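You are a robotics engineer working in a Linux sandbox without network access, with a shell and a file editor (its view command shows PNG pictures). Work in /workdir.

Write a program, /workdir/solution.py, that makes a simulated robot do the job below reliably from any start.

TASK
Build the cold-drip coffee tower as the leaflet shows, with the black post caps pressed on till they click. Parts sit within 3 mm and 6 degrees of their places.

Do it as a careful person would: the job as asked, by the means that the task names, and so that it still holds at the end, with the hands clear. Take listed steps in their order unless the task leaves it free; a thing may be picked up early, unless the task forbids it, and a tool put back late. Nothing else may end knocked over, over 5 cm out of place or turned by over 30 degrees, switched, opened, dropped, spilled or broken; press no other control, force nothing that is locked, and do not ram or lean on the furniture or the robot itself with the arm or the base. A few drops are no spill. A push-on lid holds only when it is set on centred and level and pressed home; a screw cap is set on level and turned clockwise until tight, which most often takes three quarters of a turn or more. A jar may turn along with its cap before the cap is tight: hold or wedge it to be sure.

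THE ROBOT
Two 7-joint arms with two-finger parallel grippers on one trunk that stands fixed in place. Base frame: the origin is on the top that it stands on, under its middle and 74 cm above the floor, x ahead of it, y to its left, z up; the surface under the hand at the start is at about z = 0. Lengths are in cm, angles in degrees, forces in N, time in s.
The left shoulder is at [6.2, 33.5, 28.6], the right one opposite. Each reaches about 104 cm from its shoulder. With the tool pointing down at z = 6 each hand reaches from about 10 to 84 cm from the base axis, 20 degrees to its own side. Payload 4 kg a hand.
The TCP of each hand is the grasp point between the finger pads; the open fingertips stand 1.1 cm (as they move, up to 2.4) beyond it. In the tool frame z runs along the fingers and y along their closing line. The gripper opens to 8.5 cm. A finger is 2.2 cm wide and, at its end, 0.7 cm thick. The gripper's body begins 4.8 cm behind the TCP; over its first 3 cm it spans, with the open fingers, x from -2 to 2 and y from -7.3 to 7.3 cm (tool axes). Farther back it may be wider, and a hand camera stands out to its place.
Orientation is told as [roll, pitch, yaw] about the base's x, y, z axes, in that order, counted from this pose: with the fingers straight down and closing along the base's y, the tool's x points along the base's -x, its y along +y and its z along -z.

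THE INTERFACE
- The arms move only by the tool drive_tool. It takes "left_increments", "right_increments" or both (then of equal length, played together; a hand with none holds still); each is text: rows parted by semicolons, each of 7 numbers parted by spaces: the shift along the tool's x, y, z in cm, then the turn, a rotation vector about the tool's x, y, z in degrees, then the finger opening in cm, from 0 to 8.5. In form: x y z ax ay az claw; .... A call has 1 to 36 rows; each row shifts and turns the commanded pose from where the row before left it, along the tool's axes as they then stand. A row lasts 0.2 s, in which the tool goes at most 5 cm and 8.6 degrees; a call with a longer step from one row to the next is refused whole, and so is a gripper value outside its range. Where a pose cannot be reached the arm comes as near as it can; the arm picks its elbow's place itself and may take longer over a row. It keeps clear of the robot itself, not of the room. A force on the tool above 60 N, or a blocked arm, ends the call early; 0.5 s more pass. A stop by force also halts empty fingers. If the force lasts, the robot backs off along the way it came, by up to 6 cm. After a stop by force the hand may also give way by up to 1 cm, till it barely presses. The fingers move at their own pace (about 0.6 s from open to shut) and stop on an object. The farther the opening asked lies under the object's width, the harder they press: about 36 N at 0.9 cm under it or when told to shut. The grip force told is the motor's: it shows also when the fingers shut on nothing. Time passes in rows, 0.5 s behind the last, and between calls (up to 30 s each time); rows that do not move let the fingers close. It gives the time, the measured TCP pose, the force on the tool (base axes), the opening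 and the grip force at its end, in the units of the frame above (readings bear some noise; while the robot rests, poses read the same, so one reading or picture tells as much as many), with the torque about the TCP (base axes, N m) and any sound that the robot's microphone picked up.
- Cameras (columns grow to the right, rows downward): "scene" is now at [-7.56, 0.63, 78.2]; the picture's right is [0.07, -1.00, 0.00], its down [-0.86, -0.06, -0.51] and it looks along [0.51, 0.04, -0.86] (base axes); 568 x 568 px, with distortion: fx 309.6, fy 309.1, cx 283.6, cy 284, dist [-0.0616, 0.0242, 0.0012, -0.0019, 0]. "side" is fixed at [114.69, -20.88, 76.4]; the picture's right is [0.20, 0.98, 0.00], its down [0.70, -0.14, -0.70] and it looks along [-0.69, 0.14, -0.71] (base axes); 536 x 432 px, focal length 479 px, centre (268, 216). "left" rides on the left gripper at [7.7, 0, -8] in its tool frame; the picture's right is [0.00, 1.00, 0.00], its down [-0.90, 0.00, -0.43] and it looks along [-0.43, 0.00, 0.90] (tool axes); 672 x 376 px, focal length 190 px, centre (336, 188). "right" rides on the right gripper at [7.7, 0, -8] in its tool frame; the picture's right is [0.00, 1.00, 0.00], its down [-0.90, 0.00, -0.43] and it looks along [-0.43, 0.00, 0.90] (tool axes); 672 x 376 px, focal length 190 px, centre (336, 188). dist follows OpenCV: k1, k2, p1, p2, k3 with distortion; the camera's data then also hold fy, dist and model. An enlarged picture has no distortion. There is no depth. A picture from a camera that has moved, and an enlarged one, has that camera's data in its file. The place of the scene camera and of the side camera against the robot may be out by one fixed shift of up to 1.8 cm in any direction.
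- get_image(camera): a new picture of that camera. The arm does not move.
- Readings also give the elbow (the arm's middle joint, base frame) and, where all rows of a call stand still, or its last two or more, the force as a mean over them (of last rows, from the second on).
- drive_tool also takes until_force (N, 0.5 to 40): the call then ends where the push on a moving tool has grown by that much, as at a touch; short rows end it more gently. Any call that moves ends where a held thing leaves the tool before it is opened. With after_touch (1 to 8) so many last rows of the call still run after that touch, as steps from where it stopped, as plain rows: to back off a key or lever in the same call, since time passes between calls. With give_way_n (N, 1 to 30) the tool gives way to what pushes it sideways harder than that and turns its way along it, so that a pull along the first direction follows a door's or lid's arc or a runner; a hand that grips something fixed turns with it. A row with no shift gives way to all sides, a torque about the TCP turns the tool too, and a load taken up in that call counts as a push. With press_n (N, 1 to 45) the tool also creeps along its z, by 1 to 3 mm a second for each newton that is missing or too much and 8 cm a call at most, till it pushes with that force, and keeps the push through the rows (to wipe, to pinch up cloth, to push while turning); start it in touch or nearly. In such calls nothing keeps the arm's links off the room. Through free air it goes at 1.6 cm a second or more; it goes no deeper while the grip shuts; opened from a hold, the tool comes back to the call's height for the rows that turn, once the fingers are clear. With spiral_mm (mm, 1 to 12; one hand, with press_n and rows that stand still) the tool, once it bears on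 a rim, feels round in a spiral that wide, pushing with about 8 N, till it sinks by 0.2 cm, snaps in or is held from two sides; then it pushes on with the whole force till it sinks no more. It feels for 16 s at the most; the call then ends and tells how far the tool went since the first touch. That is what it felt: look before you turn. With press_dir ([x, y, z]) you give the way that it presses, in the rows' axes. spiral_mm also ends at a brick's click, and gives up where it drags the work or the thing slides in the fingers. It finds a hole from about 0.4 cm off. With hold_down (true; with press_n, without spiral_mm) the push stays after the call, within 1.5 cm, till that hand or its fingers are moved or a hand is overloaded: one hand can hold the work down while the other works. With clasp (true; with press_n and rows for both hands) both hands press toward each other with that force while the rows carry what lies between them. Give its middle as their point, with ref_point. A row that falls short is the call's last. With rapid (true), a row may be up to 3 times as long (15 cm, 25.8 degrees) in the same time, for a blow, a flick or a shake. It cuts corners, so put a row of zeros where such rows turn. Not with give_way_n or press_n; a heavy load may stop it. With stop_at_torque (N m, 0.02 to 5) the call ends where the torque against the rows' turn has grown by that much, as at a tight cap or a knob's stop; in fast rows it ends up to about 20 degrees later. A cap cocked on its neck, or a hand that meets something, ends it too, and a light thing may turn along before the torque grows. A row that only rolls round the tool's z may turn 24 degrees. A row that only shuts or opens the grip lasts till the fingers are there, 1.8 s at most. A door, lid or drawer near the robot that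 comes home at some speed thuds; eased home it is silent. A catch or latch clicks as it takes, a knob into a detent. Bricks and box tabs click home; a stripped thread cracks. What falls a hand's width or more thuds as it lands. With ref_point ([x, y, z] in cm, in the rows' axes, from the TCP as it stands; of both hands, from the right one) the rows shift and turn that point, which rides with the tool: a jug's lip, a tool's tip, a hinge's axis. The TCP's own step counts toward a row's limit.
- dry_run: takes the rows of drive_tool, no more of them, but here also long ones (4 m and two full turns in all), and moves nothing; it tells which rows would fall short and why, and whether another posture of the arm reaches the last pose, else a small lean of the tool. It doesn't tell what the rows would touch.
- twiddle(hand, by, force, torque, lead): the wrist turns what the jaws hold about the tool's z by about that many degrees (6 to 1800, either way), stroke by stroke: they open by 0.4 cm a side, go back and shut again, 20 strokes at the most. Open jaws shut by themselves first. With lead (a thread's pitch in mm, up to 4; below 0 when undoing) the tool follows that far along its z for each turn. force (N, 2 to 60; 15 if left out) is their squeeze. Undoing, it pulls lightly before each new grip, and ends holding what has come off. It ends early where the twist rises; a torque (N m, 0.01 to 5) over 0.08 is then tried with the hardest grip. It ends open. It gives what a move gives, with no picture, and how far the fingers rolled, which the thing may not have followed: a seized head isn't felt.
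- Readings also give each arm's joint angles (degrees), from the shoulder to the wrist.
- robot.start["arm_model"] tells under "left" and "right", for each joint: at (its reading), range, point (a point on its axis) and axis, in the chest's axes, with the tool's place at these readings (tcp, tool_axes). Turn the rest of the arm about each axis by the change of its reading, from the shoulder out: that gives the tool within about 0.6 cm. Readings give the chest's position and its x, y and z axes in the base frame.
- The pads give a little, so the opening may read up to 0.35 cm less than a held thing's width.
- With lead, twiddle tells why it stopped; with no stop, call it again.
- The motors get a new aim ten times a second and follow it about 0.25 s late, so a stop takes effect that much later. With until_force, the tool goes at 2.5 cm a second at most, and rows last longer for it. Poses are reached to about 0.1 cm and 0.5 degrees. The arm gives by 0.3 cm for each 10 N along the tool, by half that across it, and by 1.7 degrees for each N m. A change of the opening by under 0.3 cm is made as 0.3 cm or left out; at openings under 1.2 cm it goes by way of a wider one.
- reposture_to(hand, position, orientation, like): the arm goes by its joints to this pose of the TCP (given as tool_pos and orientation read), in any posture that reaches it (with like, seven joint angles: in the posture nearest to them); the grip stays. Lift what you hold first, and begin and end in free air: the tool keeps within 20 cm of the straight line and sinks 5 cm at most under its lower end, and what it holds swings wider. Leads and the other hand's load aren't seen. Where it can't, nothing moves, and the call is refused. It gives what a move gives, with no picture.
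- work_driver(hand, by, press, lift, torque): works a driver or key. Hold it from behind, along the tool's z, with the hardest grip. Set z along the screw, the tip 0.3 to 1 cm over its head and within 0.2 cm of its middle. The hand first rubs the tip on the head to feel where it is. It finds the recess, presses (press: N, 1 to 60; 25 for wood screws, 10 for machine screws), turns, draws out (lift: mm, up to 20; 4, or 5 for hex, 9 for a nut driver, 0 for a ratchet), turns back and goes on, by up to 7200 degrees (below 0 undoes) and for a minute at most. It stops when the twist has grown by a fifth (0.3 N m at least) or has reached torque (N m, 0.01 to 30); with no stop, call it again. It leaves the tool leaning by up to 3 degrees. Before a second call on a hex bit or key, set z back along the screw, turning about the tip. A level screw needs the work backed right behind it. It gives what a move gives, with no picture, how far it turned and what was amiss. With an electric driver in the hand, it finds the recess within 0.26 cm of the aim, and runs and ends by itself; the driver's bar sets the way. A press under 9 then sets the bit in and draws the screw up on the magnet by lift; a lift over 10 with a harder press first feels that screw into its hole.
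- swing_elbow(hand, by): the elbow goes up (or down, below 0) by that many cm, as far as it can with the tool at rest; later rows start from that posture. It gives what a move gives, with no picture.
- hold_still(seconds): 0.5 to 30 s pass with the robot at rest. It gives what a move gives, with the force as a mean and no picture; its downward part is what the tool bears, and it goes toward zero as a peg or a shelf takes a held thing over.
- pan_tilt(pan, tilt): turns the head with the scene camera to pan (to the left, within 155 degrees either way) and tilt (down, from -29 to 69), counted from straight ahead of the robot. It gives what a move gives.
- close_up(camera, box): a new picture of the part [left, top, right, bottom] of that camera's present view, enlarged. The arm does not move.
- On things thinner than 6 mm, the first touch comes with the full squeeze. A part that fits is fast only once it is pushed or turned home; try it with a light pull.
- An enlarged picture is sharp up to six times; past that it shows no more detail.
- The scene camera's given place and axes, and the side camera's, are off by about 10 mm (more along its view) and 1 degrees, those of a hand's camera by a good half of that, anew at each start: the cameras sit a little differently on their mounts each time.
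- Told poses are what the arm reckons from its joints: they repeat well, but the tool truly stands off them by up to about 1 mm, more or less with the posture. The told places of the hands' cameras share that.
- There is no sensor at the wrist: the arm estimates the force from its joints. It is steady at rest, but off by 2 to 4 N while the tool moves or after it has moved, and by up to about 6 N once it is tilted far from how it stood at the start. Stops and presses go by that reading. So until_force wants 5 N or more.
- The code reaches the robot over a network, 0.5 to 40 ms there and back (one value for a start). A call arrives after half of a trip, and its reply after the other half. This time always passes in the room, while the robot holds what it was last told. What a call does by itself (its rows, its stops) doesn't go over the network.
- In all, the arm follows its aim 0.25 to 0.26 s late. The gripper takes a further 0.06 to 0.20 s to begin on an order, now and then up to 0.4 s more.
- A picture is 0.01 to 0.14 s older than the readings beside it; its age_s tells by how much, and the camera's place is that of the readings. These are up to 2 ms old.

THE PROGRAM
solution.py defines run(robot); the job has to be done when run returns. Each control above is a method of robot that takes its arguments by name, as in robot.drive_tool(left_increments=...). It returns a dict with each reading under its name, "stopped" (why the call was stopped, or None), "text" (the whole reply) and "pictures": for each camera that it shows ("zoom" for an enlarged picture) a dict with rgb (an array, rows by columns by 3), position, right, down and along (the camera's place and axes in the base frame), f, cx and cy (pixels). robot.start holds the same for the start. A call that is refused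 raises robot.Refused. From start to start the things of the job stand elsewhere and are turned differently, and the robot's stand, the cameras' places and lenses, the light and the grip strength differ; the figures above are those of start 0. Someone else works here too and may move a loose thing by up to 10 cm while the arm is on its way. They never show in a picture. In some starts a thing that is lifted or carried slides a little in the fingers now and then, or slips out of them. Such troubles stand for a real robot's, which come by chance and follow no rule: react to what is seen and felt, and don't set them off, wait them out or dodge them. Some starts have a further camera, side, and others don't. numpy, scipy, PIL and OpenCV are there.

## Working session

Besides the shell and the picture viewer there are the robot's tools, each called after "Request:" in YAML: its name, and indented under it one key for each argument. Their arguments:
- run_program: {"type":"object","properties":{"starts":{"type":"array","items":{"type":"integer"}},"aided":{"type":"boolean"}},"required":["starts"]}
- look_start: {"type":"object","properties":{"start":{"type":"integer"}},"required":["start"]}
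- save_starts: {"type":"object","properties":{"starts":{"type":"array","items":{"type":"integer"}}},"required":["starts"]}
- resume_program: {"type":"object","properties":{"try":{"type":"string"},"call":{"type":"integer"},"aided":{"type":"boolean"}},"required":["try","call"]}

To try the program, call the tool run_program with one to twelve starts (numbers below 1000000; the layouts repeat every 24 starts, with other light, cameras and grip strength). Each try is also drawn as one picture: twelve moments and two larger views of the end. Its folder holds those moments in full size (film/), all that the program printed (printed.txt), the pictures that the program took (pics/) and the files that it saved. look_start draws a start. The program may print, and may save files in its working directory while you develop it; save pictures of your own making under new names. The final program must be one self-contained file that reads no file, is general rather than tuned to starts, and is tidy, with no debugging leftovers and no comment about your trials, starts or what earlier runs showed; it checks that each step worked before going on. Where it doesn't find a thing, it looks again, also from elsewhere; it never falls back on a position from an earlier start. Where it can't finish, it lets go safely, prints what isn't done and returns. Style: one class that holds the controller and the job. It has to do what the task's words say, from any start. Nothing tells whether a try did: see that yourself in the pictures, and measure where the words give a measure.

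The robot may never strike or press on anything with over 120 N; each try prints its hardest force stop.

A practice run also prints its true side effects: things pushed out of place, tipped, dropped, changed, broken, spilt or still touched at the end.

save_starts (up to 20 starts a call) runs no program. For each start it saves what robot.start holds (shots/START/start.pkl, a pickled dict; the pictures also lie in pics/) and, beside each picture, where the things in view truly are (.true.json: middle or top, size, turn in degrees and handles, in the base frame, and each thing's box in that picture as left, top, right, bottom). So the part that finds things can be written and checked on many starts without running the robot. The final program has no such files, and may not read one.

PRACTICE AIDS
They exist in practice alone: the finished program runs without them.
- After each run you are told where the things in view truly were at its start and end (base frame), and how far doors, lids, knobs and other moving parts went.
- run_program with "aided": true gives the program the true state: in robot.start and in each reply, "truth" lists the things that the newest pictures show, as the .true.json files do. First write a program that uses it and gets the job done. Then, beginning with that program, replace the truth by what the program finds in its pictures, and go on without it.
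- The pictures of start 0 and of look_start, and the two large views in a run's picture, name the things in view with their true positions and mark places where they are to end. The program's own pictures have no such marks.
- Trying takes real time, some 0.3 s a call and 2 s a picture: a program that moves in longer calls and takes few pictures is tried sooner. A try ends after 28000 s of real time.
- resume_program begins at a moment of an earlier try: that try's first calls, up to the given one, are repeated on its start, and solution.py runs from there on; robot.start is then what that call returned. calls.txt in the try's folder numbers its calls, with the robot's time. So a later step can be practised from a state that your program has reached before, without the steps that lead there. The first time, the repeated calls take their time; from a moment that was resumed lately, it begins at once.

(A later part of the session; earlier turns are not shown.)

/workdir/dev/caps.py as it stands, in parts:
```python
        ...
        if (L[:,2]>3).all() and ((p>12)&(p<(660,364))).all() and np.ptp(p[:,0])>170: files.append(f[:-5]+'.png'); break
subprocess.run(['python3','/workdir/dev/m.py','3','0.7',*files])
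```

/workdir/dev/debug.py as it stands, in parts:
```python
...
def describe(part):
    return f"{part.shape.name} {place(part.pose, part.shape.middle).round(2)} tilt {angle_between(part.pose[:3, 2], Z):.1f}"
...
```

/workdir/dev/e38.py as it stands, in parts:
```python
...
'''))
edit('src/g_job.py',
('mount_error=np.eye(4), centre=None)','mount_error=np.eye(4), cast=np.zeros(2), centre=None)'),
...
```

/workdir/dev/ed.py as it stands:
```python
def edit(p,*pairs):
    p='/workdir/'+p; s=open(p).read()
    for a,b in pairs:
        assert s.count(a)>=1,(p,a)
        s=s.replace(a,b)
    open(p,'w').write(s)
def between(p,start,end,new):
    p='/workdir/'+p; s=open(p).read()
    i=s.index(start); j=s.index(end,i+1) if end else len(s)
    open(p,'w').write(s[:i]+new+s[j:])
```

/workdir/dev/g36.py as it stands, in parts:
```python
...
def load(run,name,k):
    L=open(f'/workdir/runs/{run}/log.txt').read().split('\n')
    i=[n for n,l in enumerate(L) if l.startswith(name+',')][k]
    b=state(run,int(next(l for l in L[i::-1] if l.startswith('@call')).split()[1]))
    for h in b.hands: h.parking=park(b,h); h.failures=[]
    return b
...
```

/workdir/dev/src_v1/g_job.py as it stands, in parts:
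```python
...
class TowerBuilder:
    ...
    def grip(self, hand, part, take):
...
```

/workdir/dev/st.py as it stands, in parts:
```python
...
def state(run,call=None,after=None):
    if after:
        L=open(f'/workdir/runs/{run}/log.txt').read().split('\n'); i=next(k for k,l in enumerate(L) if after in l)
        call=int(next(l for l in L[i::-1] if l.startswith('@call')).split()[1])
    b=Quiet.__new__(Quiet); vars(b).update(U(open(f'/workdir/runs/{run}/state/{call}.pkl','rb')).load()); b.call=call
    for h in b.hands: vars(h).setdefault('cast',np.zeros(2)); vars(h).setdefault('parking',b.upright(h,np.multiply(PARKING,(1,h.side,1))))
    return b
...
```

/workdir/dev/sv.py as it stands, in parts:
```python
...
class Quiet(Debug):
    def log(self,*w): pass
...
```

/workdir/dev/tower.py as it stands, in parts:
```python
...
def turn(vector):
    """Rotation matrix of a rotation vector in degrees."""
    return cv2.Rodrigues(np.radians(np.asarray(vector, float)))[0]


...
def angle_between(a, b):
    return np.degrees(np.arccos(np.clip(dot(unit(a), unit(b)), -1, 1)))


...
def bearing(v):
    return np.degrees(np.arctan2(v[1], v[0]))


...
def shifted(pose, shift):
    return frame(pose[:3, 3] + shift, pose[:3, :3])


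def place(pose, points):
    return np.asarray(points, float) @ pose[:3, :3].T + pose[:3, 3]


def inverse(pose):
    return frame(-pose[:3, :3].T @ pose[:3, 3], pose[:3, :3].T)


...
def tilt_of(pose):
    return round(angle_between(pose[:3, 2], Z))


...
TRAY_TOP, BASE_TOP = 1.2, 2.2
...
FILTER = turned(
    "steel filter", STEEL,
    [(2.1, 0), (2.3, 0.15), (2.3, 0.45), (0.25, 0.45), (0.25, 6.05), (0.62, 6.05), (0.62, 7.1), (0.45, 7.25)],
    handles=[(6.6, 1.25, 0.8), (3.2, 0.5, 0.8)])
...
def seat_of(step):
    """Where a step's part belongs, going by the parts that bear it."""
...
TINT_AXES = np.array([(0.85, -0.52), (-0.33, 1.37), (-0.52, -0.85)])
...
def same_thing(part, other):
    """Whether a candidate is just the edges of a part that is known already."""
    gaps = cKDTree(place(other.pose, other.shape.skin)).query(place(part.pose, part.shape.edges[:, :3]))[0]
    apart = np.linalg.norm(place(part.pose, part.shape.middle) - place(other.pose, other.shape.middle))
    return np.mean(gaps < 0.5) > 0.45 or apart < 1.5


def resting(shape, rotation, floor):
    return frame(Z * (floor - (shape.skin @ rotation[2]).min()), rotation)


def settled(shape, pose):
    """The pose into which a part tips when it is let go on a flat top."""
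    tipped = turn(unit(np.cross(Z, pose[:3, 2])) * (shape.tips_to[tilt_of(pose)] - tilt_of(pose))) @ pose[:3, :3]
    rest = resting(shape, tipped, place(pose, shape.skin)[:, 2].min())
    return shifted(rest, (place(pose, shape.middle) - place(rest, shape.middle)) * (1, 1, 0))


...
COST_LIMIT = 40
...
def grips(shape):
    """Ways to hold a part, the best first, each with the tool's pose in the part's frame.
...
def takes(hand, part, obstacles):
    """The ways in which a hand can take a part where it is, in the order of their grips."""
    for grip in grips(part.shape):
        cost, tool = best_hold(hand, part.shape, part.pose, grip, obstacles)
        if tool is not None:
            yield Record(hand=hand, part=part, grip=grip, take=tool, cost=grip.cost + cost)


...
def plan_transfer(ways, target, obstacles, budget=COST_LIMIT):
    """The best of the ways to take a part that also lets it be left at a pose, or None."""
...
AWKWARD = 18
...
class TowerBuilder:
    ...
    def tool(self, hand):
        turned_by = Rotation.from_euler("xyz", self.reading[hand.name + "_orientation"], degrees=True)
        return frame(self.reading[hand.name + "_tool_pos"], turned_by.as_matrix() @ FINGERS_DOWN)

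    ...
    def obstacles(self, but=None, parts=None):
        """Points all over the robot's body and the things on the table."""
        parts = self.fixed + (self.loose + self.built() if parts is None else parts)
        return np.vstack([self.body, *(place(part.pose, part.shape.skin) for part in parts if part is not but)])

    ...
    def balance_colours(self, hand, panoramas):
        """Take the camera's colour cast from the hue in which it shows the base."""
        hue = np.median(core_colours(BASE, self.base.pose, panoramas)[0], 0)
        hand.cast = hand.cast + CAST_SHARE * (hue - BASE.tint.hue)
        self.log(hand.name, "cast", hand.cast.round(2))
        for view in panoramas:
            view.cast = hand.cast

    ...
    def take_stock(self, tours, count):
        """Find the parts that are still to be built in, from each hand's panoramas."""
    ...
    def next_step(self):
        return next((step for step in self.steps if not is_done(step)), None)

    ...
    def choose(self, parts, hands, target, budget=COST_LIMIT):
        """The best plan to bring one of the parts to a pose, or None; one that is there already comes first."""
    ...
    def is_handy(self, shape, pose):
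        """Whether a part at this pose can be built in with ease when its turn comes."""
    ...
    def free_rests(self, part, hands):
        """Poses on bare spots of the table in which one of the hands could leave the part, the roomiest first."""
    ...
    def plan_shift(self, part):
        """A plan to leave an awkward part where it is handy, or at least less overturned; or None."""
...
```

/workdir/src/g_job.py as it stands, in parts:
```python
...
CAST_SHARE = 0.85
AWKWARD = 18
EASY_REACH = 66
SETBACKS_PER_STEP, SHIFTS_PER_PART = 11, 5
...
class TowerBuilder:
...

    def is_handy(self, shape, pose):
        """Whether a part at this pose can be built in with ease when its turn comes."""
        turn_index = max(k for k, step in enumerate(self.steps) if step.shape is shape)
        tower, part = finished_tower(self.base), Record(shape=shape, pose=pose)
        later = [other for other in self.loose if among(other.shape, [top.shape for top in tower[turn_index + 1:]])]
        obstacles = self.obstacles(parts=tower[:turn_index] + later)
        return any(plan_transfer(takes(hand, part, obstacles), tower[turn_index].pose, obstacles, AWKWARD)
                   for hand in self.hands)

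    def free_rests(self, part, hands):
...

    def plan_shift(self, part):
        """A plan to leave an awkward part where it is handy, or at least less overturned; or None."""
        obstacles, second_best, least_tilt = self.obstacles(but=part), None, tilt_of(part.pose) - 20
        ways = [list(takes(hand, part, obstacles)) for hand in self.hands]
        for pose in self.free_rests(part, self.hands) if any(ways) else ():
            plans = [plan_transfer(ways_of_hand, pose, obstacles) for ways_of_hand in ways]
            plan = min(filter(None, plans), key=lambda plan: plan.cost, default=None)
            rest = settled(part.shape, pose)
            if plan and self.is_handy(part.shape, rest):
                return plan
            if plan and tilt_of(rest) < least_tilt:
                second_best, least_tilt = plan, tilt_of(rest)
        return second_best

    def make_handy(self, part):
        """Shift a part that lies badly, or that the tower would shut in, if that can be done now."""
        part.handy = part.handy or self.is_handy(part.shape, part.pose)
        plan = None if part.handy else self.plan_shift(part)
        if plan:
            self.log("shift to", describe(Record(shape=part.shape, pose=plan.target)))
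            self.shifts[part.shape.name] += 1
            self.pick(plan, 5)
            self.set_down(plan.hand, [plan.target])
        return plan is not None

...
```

View /workdir/pics/m1.png

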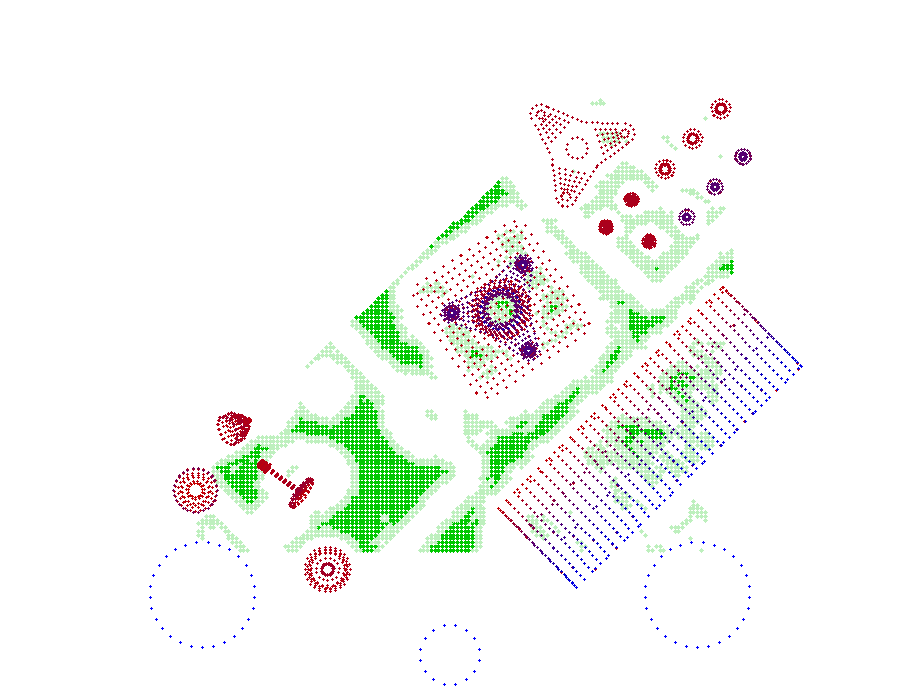

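```bash
cd /workdir/dev; cat > g44.py <<'EOF'
from st import *
import tower,time
L=open('/workdir/runs/035_start119/log.txt').read().split('\n'); i=[n for n,l in enumerate(L) if l.startswith('steel filter,')][0]
b=state('035_start119',int(next(l for l in L[i::-1] if l.startswith('@call')).split()[1])); step=b.next_step(); part=next(p for p in b.loose if p.shape is FILTER)
P_=pickle.load(open('/tmp/f215.pkl','rb')); part.pose=P_[6]; o=b.obstacles(but=part)
W=[list(takes(h,part,o)) for h in b.hands]
print('cheapest ways',[(round(w.cost),round(w.grip.cost),round(float(angle_between(w.grip.tool[:3,2],-Z))),w.grip.width) for w in sorted(W[0],key=lambda w:w.cost)[:8]])
for pose in b.free_rests(part,b.hands)[:45]:
    pl=[plan_transfer(w,pose,o) for w in W]; rest=settled(FILTER,pose)
    print(place(pose,FILTER.middle)[:2].round(),'tilt',tilt_of(pose),'axis',round(bearing(pose[:3,2])),[p and round(p.cost) for p in pl],'handy',b.is_handy(FILTER,rest))
EOF
python3 g44.py
```

```text
cheapest ways [(12, 9, 75, 0.5), (13, 9, 90, 0.5), (13, 11, 75, 0.5), (13, 11, 90, 0.5), (13, 10, 75, 0.5), (13, 11, 90, 0.5), (13, 9, 90, 0.5), (13, 10, 90, 0.5)]
[28. 12.] tilt 0 axis 0 [None, None] handy True
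[26. 12.] tilt 104 axis 30 [14, 16] handy False
[26. 12.] tilt 104 axis -150 [15, 18] handy False
[24.  8.] tilt 104 axis -120 [13, 17] handy False
[22.  6.] tilt 104 axis -90 [13, 16] handy False
[28. 11.] tilt 104 axis 0 [13, 16] handy False
[26. 12.] tilt 104 axis 180 [15, 17] handy False
[22.  8.] tilt 104 axis 60 [15, 15] handy False
[29. 12.] tilt 104 axis -30 [13, 16] handy False
[42.  9.] tilt 0 axis 0 [None, None] handy True
[21.  6.] tilt 104 axis -60 [13, 16] handy False
[12.  0.] tilt 0 axis 0 [None, None] handy True
[29. 14.] tilt 104 axis 120 [15, 16] handy False
[28. 14.] tilt 104 axis 90 [15, 15] handy False
[ 43. -24.] tilt 0 axis 0 [None, None] handy True
[20. 10.] tilt 104 axis 150 [15, 18] handy False
[20.  5.] tilt 104 axis 120 [14, 15] handy False
[ 44. -24.] tilt 104 axis 30 [14, 15] handy False
[40.  9.] tilt 104 axis -150 [14, 16] handy False
[ 44. -24.] tilt 104 axis 60 [13, 16] handy False
[14. -0.] tilt 104 axis -30 [14, 16] handy False
[ 44. -25.] tilt 104 axis -90 [15, 16] handy False
[ 43. -25.] tilt 104 axis -120 [16, 17] handy False
[39.  8.] tilt 104 axis 60 [14, 15] handy False
[ 28. -11.] tilt 104 axis -60 [15, 18] handy False
[44.  9.] tilt 104 axis -30 [15, 16] handy False
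[43.  8.] tilt 104 axis 0 [14, 16] handy False
[12.  0.] tilt 104 axis 0 [14, 16] handy False
[ 39. -22.] tilt 104 axis 150 [13, 18] handy False
[26. -8.] tilt 104 axis 120 [15, 16] handy False
[ 42. -26.] tilt 104 axis -60 [15, 17] handy False
[27. -8.] tilt 104 axis -30 [15, 18] handy False
[41.  8.] tilt 104 axis 30 [13, 15] handy False
[12.  0.] tilt 104 axis 150 [15, 20] handy False
[24. -6.] tilt 104 axis 150 [14, 16] handy False
[24. -6.] tilt 104 axis 180 [14, 16] handy False
[40.  8.] tilt 104 axis -120 [14, 19] handy False
[12.  0.] tilt 104 axis 90 [15, 15] handy False
[12. -2.] tilt 104 axis 180 [14, 19] handy False
[14. 10.] tilt 104 axis 180 [15, 20] handy False
[26. -8.] tilt 104 axis -90 [15, 17] handy False
[12.  0.] tilt 104 axis 30 [14, 16] handy False
[12. -2.] tilt 104 axis -150 [14, 19] handy False
[16. 14.] tilt 104 axis 90 [16, 17] handy False
[14. 12.] tilt 104 axis -150 [15, 18] handy False
```

```bash
cd /workdir/dev; cat > g45.py <<'EOF'
"""planner-only Monte Carlo: a part lies at random between its tray place and the tower; follow the shifts"""
from st import *
import time,sys
def at_turn(run,name):
    L=open(f'/workdir/runs/{run}/log.txt').read().split('\n'); i=[n for n,l in enumerate(L) if l.startswith(name+',')][0]
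    b=state(run,int(next(l for l in L[i::-1] if l.startswith('@call')).split()[1]))
    for h in b.hands: h.failures=[]
    return b
def chain(b,part,step):
    for n in range(4):
        part.handy=False
        handy=b.is_handy(part.shape,part.pose) if hasattr(b,'is_handy') else b.awkwardness(part.shape,part.pose,AWKWARD)<AWKWARD
        plan=None if handy else b.plan_shift(part)
        if not plan: break
        part.pose=settled(part.shape,plan.target)
    p=b.choose([part],b.hands,seat_of(step))
    return f'{n}' if p else 'X'
if __name__=='__main__':
  N=int(sys.argv[1])
  for name in sys.argv[2].split(','):
    t=time.time(); out=[]
    for run in ['035_start119','040_start211','037_start128','037_start125']:
        b=at_turn(run,name); step=b.next_step(); part=next(p for p in b.loose if p.shape.name==name); home=part.pose[:2,3].copy()
        rng=np.random.default_rng(2); s=''; tilts=sorted(set(part.shape.tips_to[40:])-{0}); tilts=[x for x in tilts if x<150] or tilts
        while len(s)<N:
            xy=home+rng.uniform(0,1)*(b.base.pose[:2,3]-home)+rng.normal(0,7,2); R=turn(Z*rng.uniform(0,360))@turn(X*rng.choice(tilts))
            p=resting(part.shape,R,TRAY_TOP*(np.linalg.norm(xy-home)<12)); part.pose=shifted(p,np.r_[xy-place(p,part.shape.middle)[:2],0]); sk=place(part.pose,part.shape.skin)
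            if cKDTree(b.obstacles(but=part)).query(sk)[0].min()<.3 or np.abs(place(inverse(b.base.pose),sk)[:,:2]).max(1).min()<9.1: continue
            s+=chain(b,part,step)
        out.append(s)
    print(f'{name:14s}',*out,f'{(time.time()-t)/N/4:.1f} s each',flush=True)
EOF
python3 g45.py 6 "steel filter,carafe,brewing cup" > /tmp/old1.txt 2>&1 & python3 g45.py 6 "water funnel,funnel lid,brass dripper,post cap" > /tmp/old2.txt 2>&1; wait; cat /tmp/old1.txt /tmp/old2.txt
```

```text
Still running in the background as job /tmp/bash_jobs.1000/734219ecc9cb (pid 12877).
```

```bash
cd /workdir/dev; cat > e39.py <<'EOF'
from ed import *
edit('src/g_job.py',
('''    def is_handy(self, shape, pose):
        """Whether a part at this pose can be built in with ease when its turn comes."""
''','''    def awkwardness(self, shape, pose, limit):
        """The cost, up to a limit, of building in a part from this pose when its turn comes.

        Where it can't be built in at all, the more overturned pose is the worse one.
        """
'''),
('''        return any(plan_transfer(takes(hand, part, obstacles), tower[turn_index].pose, obstacles, AWKWARD)
                   for hand in self.hands)
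''','''        cost = budget = min(limit, COST_LIMIT)
        for hand in self.hands:
            plan = plan_transfer(takes(hand, part, obstacles), tower[turn_index].pose, obstacles, cost)
            cost = plan.cost if plan else cost
        return cost if cost < budget else min(limit, COST_LIMIT + tilt_of(pose) / 2.5)
'''),
('''part.handy = part.handy or self.is_handy(part.shape, part.pose)''','''part.handy = part.handy or self.awkwardness(part.shape, part.pose, AWKWARD) < AWKWARD'''),
('AWKWARD = 18\n','AWKWARD, WORTH_A_SHIFT = 18, 8\n'))
between('src/g_job.py','    def plan_shift(','    def make_handy(','''    def plan_shift(self, part):
        """A plan to leave an awkward part where it is handy, or at least much less awkward; or None."""
        obstacles, best = self.obstacles(but=part), None
        limit = max(self.awkwardness(part.shape, part.pose, np.inf) - WORTH_A_SHIFT, AWKWARD)
        ways = [list(takes(hand, part, obstacles)) for hand in self.hands]
        for pose in self.free_rests(part, self.hands) if any(ways) else ():
            plans = [plan_transfer(ways_of_hand, pose, obstacles) for ways_of_hand in ways]
            plan = min(filter(None, plans), key=lambda plan: plan.cost, default=None)
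            cost = self.awkwardness(part.shape, settled(part.shape, pose), limit) if plan else limit
            if cost < limit:
                best, limit = plan, cost - 2
            if cost < AWKWARD:
                break
        return best

''')
EOF
cat /tmp/old1.txt /tmp/old2.txt
```

```text
steel filter   X1X1X1 11X111 11X111 111111 20.6 s each
water funnel   001000 000000 000000 000000 7.2 s each
```

```bash
cat /tmp/old1.txt /tmp/old2.txt; ps aux | grep g45 | head -3
```

```text
steel filter   X1X1X1 11X111 11X111 111111 20.6 s each
carafe         001001 000100 011000 001110 4.8 s each
brewing cup    000000 000000 000000 100000 4.1 s each
water funnel   001000 000000 000000 000000 7.2 s each
agent    13335  0.0  0.0   4320  2680 ?        S    06:23   0:00 grep g45
```

```bash
cd /workdir/dev; python3 e39.py; timeout 570 python3 g45.py 6 "steel filter"; cat /tmp/old2.txt
```

```text
water funnel   001000 000000 000000 000000 7.2 s each
```

```bash
cd /workdir/dev; ps aux | grep "g45" | grep -v grep | cut -c1-200; cat /tmp/old2.txt; grep -n "awkwardness\|is_handy" ../src/*.py; md5sum ../solution.py solution_v7.py
```

```text
water funnel   001000 000000 000000 000000 7.2 s each
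funnel lid     011111 011111 011111 011111 131.6 s each
brass dripper  001000 000000 010000 011000 5.9 s each
post cap       11X000 X11101 001101 1X1X10 3.3 s each
../src/g_job.py:493:    def awkwardness(self, shape, pose, limit):
../src/g_job.py:530:        limit = max(self.awkwardness(part.shape, part.pose, np.inf) - WORTH_A_SHIFT, AWKWARD)
../src/g_job.py:535:            cost = self.awkwardness(part.shape, settled(part.shape, pose), limit) if plan else limit
../src/g_job.py:544:        part.handy = part.handy or self.awkwardness(part.shape, part.pose, AWKWARD) < AWKWARD
5c6bafe99ea259326dc556efcf33ad43  ../solution.py
5c6bafe99ea259326dc556efcf33ad43  solution_v7.py
```

```bash
cd /workdir/dev; cat > g46.py <<'EOF'
from g45 import *
import cProfile,pstats
b=at_turn('035_start119','steel filter'); step=b.next_step(); part=next(p for p in b.loose if p.shape is FILTER)
part.pose=pickle.load(open('/tmp/f215.pkl','rb'))[int(sys.argv[1])]; print(len(grips(FILTER)),'grips')
pr=cProfile.Profile(); pr.enable(); t=time.time()
for n in range(3):
    c=b.awkwardness(FILTER,part.pose,np.inf); print(describe(part),f'axis {bearing(part.pose[:3,2]):.0f} cost {c:.0f} t {time.time()-t:.0f}',flush=True)
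    plan=b.plan_shift(part) if c>=AWKWARD else None
    if not plan: break
    part.pose=settled(FILTER,plan.target)
p=b.choose([part],b.hands,seat_of(step)); print('direct',p and (p.hand.name,round(p.cost),round(float(angle_between(p.take[:3,2],-Z)))),f't {time.time()-t:.0f}')
pr.disable()
if sys.argv[1]=='0': pstats.Stats(pr).sort_stats('cumtime').print_stats(14)
EOF
timeout 550 python3 g46.py 6 > /tmp/a.txt 2>&1 & timeout 550 python3 g46.py 0 2>&1 | grep -v "^$" | cut -c1-140 | sed 's#/workdir/dev/##'; wait; cat /tmp/a.txt
```

```text
510 grips
steel filter [25.67 20.66  2.67] tilt 103.4 axis 148 cost 81 t 1
steel filter [39.    8.5   2.64] tilt 104.0 axis 60 cost 26 t 111
steel filter [28.   12.    4.82] tilt 0.0 axis 0 cost 1 t 116
direct ('left', 1, 0) t 116
         80212469 function calls (80212458 primitive calls) in 115.824 seconds
   Ordered by: cumulative time
   List reduced from 232 to 14 due to restriction <14>
   ncalls  tottime  percall  cumtime  percall filename:lineno(function)
      188    0.043    0.000  112.580    0.599 tower.py:936(plan_transfer)
        2    0.002    0.001  111.706   55.853 tower.py:1558(plan_shift)
    60296    1.483    0.000  102.741    0.002 tower.py:908(best_hold)
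       47    0.002    0.000   98.705    2.100 tower.py:1524(awkwardness)
   270674    0.959    0.000   62.907    0.000 tower.py:856(crowding)
    11344    0.080    0.000   60.170    0.005 tower.py:922(takes)
   118973   27.279    0.000   56.307    0.000 tower.py:831(gaps_to_hand)
   125993    5.038    0.000   33.821    0.000 tower.py:811(posture)
   120592    1.104    0.000   33.810    0.000 tower.py:825(strain)
  4599387   20.238    0.000   20.238    0.000 {method 'reduce' of 'numpy.ufunc' objects}
      157    0.002    0.000   12.253    0.078 tower.py:930(can_get_to)
510 grips
steel filter [21.51 22.46  2.7 ] tilt 104.1 axis 54 cost 82 t 2
steel filter [39.    8.5   2.64] tilt 104.0 axis 60 cost 26 t 121
steel filter [28.   12.    4.82] tilt 0.0 axis 0 cost 1 t 125
direct ('left', 1, 0) t 125
```

```bash
cd /workdir/dev; cat > g47.py <<'EOF'
"""first stock with white balance on the recorded runs with the strongest casts, against that run's own stock"""
from st import *
D=pickle.load(open('hues.pkl','rb')); H=lambda c:np.median(np.log(c+4)@TINT_AXES,0)
dev={}
for (s,k),d in D.items():
    if s!='214': dev[s]=max(dev.get(s,0),np.linalg.norm((H(d['base'])-(.34,.01))/(.06,.02)))
for s in sorted(dev,key=lambda s:-dev[s])[:14]:
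    f=next(f for f in sorted(glob.glob(f'/workdir/runs/*_start{s}/state/first.pk'),reverse=True) if os.path.exists(os.path.dirname(f)+'/0.pkl')); run=f.split('/')[3]
    calls=sorted(int(os.path.basename(x)[:-4]) for x in glob.glob(f'/workdir/runs/{run}/state/*.pkl'))
    b=state(run,calls[1]); F=pickle.load(open(f,'rb')); F=F if isinstance(F[0],list) else [F[:4],F[4:]]; old=b.loose
    b.loose,b.first_stock,b.first_tours,b.ghosts=[],[],[],[]; b.fixed=b.fixed[:2]
    for h,V in zip(b.hands,F):
        for v in V: v.image=v.image.astype('f4'); v.cast=np.zeros(2)
        b.balance_colours(h,V)
    b.take_stock(F,14)
    odd=[describe(p) for p in b.loose if not any(q.shape is p.shape and np.linalg.norm(place(q.pose,q.shape.middle)-place(p.pose,p.shape.middle))<.5 for q in old)]
    margin=min(p.merit-max([q.merit for q in b.cands if q.shape is p.shape and not any(o.shape is q.shape and same_thing(q,o) for o in b.loose)],default=0) for p in b.loose)
    print(run,[h.cast.round(2).tolist() for h in b.hands],len(b.loose),'differ',odd,f'least merit {min(p.merit for p in old):.2f} -> {min(p.merit for p in b.loose):.2f} least lead {margin:.2f}',flush=True)
EOF
cat drops_heavy.json; echo; python3 g47.py > /tmp/wb.txt 2>&1 & python3 g45.py 6 "steel filter,post cap" > /tmp/new1.txt 2>&1; wait; cat /tmp/wb.txt /tmp/new1.txt
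```

```text
{"rows":28,"most":1,"carafe":0.3,"walnut post":0.2,"walnut shelf":0.15,"brewing cup":0.3,"steel filter":0.25,"brass post":0.2,"maple shelf":0.25,"post cap":0.3,"brass dripper":0.6,"water funnel":0.6,"funnel lid":0.6}
Still running in the background as job /tmp/bash_jobs.1000/1a471b4d90c6 (pid 13618).
```

```bash
cat /tmp/wb.txt /tmp/new1.txt; ps aux | grep "g4[57]" | grep -v grep | wc -l
```

```text
Traceback (most recent call last):
  File "/workdir/dev/g47.py", line 15, in <module>
    b.take_stock(F,14)
    ~~~~~~~~~~~~^^^^^^
  File "/workdir/dev/debug.py", line 90, in take_stock
    fcntl.flock(f,fcntl.LOCK_EX); super().take_stock(*a)
                                  ~~~~~~~~~~~~~~~~~~^^^^
  File "/workdir/dev/tower.py", line 1403, in take_stock
    self.log_stock(candidates)
    ~~~~~~~~~~~~~~^^^^^^^^^^^^
  File "/workdir/dev/debug.py", line 31, in log_stock
    if hasattr(self.robot,'r'):
               ^^^^^^^^^^
AttributeError: 'Quiet' object has no attribute 'robot'
steel filter   212121 112111 112111 111111 32.9 s each
post cap       11X000 X11101 001101 1X1X10 5.8 s each
0
```

```bash
cd /workdir; ls; ls src dev | head -120; wc -l solution.py src/*; cat dev/strip.py; cat dev/stub.sh
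```

```text
all_truth.txt
dev
mont.py
pics
runs
shots
solution.py
src
start0
dev:
__pycache__
base.py
build.py
cal.pkl
cal17_left.npy
cal17_right.npy
caps.py
collect.py
data.py
debug.py
drops_heavy.json
e30.py
e31.py
e32.py
e33.py
e34.py
e35.py
e36.py
e37.py
e38.py
e39.py
ed.py
g1.py
g10.py
g11.py
g12.py
g13.py
g14.py
g15.py
g16.py
g17.py
g18.py
g19.py
g2.py
g20.py
g21.py
g22.py
g23.py
g24.py
g3.py
g30.py
g31.py
g32.py
g33.py
g34.py
g35.py
g36.py
g37.py
g38.py
g39.py
g4.py
g40.py
g41.py
g42.py
g43.py
g44.py
g45.py
g46.py
g47.py
g5.py
g6.py
g7.py
g8.py
g9.py
held.py
hues.pkl
inst.pkl
m.py
m_base.py
m_prof.py
meas.py
mem.py
mkinst.py
rect.py
resume.txt
sheet.py
show.sh
solution_v2.py
solution_v6.py
solution_v7.py
spots.py
src_v1
src_v2
src_v3
src_v4
src_v5
src_v6
src_v7
st.py
strip.py
stub.sh
sv.py
t1.py
t2.py
t3.py
t4.py
t5.py
t6.py
t7.py
t8.py
t9.py
tower.py
tp.py
tp2.py
tp3.py
truth.py
ts.py
ts2.py
vt.py

src:
a_head.py
b_geom.py
c_shapes.py
d_vision.py
e_search.py
f_planning.py
g_job.py
  1851 solution.py
    16 src/a_head.py
   114 src/b_geom.py
   214 src/c_shapes.py
   188 src/d_vision.py
   265 src/e_search.py
   234 src/f_planning.py
   876 src/g_job.py
  3758 total
import glob,re,sys
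src=''.join(open(f).read() for f in sorted(glob.glob('/workdir/src/?_*.py')))
out=[l for l in src.split('\n') if not re.match(r'\s*self\.(log\w*|keep|checkpoint)\(',l) and not l.endswith('# dbg')]
open(sys.argv[1] if len(sys.argv)>1 else '/workdir/solution.py','w').write('\n'.join(out))
print(len(out),'lines')
printf "import sys; sys.path.insert(0,'/workdir/dev')\nfrom debug import run\n" > /workdir/solution.py
```

```bash
cat /tmp/bash_jobs.1000/1a471b4d90c6/stdout | tail -40; tail -5 /tmp/bash_jobs.1000/1a471b4d90c6/stderr
```

```text
{"rows":28,"most":1,"carafe":0.3,"walnut post":0.2,"walnut shelf":0.15,"brewing cup":0.3,"steel filter":0.25,"brass post":0.2,"maple shelf":0.25,"post cap":0.3,"brass dripper":0.6,"water funnel":0.6,"funnel lid":0.6}

Traceback (most recent call last):
  File "/workdir/dev/g47.py", line 15, in <module>
    b.take_stock(F,14)
    ~~~~~~~~~~~~^^^^^^
  File "/workdir/dev/debug.py", line 90, in take_stock
    fcntl.flock(f,fcntl.LOCK_EX); super().take_stock(*a)
                                  ~~~~~~~~~~~~~~~~~~^^^^
  File "/workdir/dev/tower.py", line 1403, in take_stock
    self.log_stock(candidates)
    ~~~~~~~~~~~~~~^^^^^^^^^^^^
  File "/workdir/dev/debug.py", line 31, in log_stock
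    if hasattr(self.robot,'r'):
               ^^^^^^^^^^
AttributeError: 'Quiet' object has no attribute 'robot'
steel filter   212121 112111 112111 111111 32.9 s each
post cap       11X000 X11101 001101 1X1X10 5.8 s each
```

```bash
cd /workdir; python3 dev/strip.py; python3 - <<'EOF'
import ast,re
s=open('solution.py').read()
t=ast.parse(s)
print('describe' , 'describe(' in s, 'log', 'self.log' in s, 'open(', 'open(' in re.sub(r'\w+open\(|_open\(','',s))
print('max line',max(len(l) for l in s.split('\n')))
print([n.name for n in t.body if isinstance(n,ast.ClassDef)],[n.name for n in t.body if isinstance(n,ast.FunctionDef)])
names=[n.name for n in ast.walk(t) if isinstance(n,ast.FunctionDef)]
for n in names:
    if len(re.findall(r'\b'+n+r'\b',s))<2: print('unused fn',n)
for n in t.body:
    if isinstance(n,ast.Assign):
        for x in ast.walk(n.targets[0]):
            if isinstance(x,ast.Name) and len(re.findall(r'\b'+x.id+r'\b',s))<2: print('unused const',x.id)
EOF
python3 -m pyflakes solution.py 2>&1 | head; cp solution.py dev/solution_v8.py; cp -r src dev/src_v8; diff dev/solution_v7.py solution.py
```

```text
1874 lines
describe False log False open( False
max line 120
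['TowerBuilder'] ['unit', 'dot', 'turn', 'turn_of', 'angle_between', 'turn_onto', 'bearing', 'heading', 'wrap', 'frame', 'shifted', 'place', 'inverse', 'standing', 'tilt_of', 'is_upright', 'among', 'grid', 'span', 'arc', 'line', 'repeated', 'tipping', 'turned', 'board', 'base_plate', 'shelf', 'leaflet', 'column', 'leaflet_steps', 'seat_of', 'finished_tower', 'is_done', 'is_home', 'tip_reach', 'hand_boxes', 'hidden', 'outline', 'behind_solid', 'visible_edges', 'share_shown', 'project', 'inside', 'sample', 'probe_edges', 'support', 'fit', 'make_view', 'with_picture', 'keepsake', 'direction_maps', 'edge_volume', 'template', 'posed_templates', 'search', 'plausibility', 'core_colours', 'tint_match', 'likeness', 'find', 'refined', 'same_thing', 'resting', 'settled', 'upright_stances', 'tipped_stances', 'find_at_rest', 'other_rest', 'find_propped', 'squared_up', 'bare_spots', 'rests_of', 'posture', 'strain', 'gaps_to_hand', 'gaps_to_floor', 'clearance', 'crowding', 'grips', 'fills_grip', 'spins', 'wariness', 'best_hold', 'takes', 'can_get_to', 'plan_transfer', 'plan_drag', 'backed_off', 'aligned', 'sweep', 'plan_route', 'run']
unused fn run
unused fn __init__
python3.13: No module named pyflakes
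146c146
< WALNUT = Tint((0.34, -0.01), (0.25, 0.08))
---
> WALNUT = Tint((0.34, 0.0), (0.25, 0.08))
520,521c520,521
< def with_picture(view, rgb, distance):
<     """The view with its picture of things about that far away."""
---
> def with_picture(view, rgb, cast, distance):
>     """The view with its picture, which has this colour cast, of things about that far away."""
524c524,525
<     return Record(**vars(view), image=image, grain=np.percentile(slope, 35), distance=distance, directions=None)
---
>     return Record(**vars(view), image=image, grain=np.percentile(slope, 35), cast=cast, distance=distance,
>                   directions=None)
639,641c640,642
< def tint_match(shape, pose, views):
<     """The share of the part's core that shows the part's colour at this pose, highlights aside."""
<     matches, core = [0.5], place(pose, shape.core)
---
> def core_colours(shape, pose, views):
>     """The hues, less the cameras' casts, and the brightness that the part's core shows, highlights aside."""
>     core, rows = place(pose, shape.core), [np.zeros((0, 3))]
646,649c647,655
<         miss = np.c_[(np.log(colours + 4) @ TINT_AXES - shape.tint.hue) / shape.tint.spread,
<                      (colours.mean(1) / shape.tint.brightest - 1).clip(0) * 3]
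<         matches.extend(np.exp(-(np.linalg.norm(miss, axis=1) - 0.5).clip(0) ** 2))
<     return np.mean(matches)
---
>         rows.append(np.c_[np.log(colours + 4) @ TINT_AXES - view.cast, colours.mean(1)])
>     return np.hsplit(np.vstack(rows), [2])
> 
> 
> def tint_match(shape, pose, views):
>     """The share of the part's core that shows the part's colour at this pose."""
>     hues, brightness = core_colours(shape, pose, views)
>     miss = np.c_[(hues - shape.tint.hue) / shape.tint.spread, (brightness / shape.tint.brightest - 1).clip(0) * 3]
>     return np.mean([0.5, *np.exp(-(np.linalg.norm(miss, axis=1) - 0.5).clip(0) ** 2)])
1040c1046,1047
< AWKWARD = 18
---
> CAST_SHARE = 0.85
> AWKWARD, WORTH_A_SHIFT = 18, 8
1068c1075
<                       focal=picture["f"], mount_error=np.eye(4), centre=None)
---
>                       focal=picture["f"], mount_error=np.eye(4), cast=np.zeros(2), centre=None)
1217c1224
<         return with_picture(view, rgb, distance)
---
>         return with_picture(view, rgb, hand.cast, distance)
1273c1280
<         """Find the base, and from views all round it how the hand's camera truly sits."""
---
>         """Find the base, and from views all round it how the hand's camera truly sits and what colour cast it has."""
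1291a1299,1306
>         self.balance_colours(hand, panoramas)
> 
>     def balance_colours(self, hand, panoramas):
>         """Take the camera's colour cast from the hue in which it shows the base."""
>         hue = np.median(core_colours(BASE, self.base.pose, panoramas)[0], 0)
>         hand.cast = hand.cast + CAST_SHARE * (hue - BASE.tint.hue)
>         for view in panoramas:
>             view.cast = hand.cast
1493,1494c1508,1512
<     def is_handy(self, shape, pose):
<         """Whether a part at this pose can be built in with ease when its turn comes."""
---
>     def awkwardness(self, shape, pose, limit):
>         """The cost, up to a limit, of building in a part from this pose when its turn comes.
> 
>         Where it can't be built in at all, the more overturned pose is the worse one.
>         """
1499,1500c1517,1521
<         return any(plan_transfer(takes(hand, part, obstacles), tower[turn_index].pose, obstacles, AWKWARD)
<                    for hand in self.hands)
---
>         cost = budget = min(limit, COST_LIMIT)
>         for hand in self.hands:
>             plan = plan_transfer(takes(hand, part, obstacles), tower[turn_index].pose, obstacles, cost)
>             cost = plan.cost if plan else cost
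>         return cost if cost < budget else min(limit, COST_LIMIT + tilt_of(pose) / 2.5)
1522,1523c1543,1545
<         """A plan to leave an awkward part where it is handy, or at least less overturned; or None."""
<         obstacles, second_best, least_tilt = self.obstacles(but=part), None, tilt_of(part.pose) - 20
---
>         """A plan to leave an awkward part where it is handy, or at least much less awkward; or None."""
>         obstacles, best = self.obstacles(but=part), None
>         limit = max(self.awkwardness(part.shape, part.pose, np.inf) - WORTH_A_SHIFT, AWKWARD)
1528,1533c1550,1555
<             rest = settled(part.shape, pose)
<             if plan and self.is_handy(part.shape, rest):
<                 return plan
<             if plan and tilt_of(rest) < least_tilt:
<                 second_best, least_tilt = plan, tilt_of(rest)
<         return second_best
---
>             cost = self.awkwardness(part.shape, settled(part.shape, pose), limit) if plan else limit
>             if cost < limit:
>                 best, limit = plan, cost - 2
>             if cost < AWKWARD:
>                 break
>         return best
1537c1559
<         part.handy = part.handy or self.is_handy(part.shape, part.pose)
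---
>         part.handy = part.handy or self.awkwardness(part.shape, part.pose, AWKWARD) < AWKWARD
```

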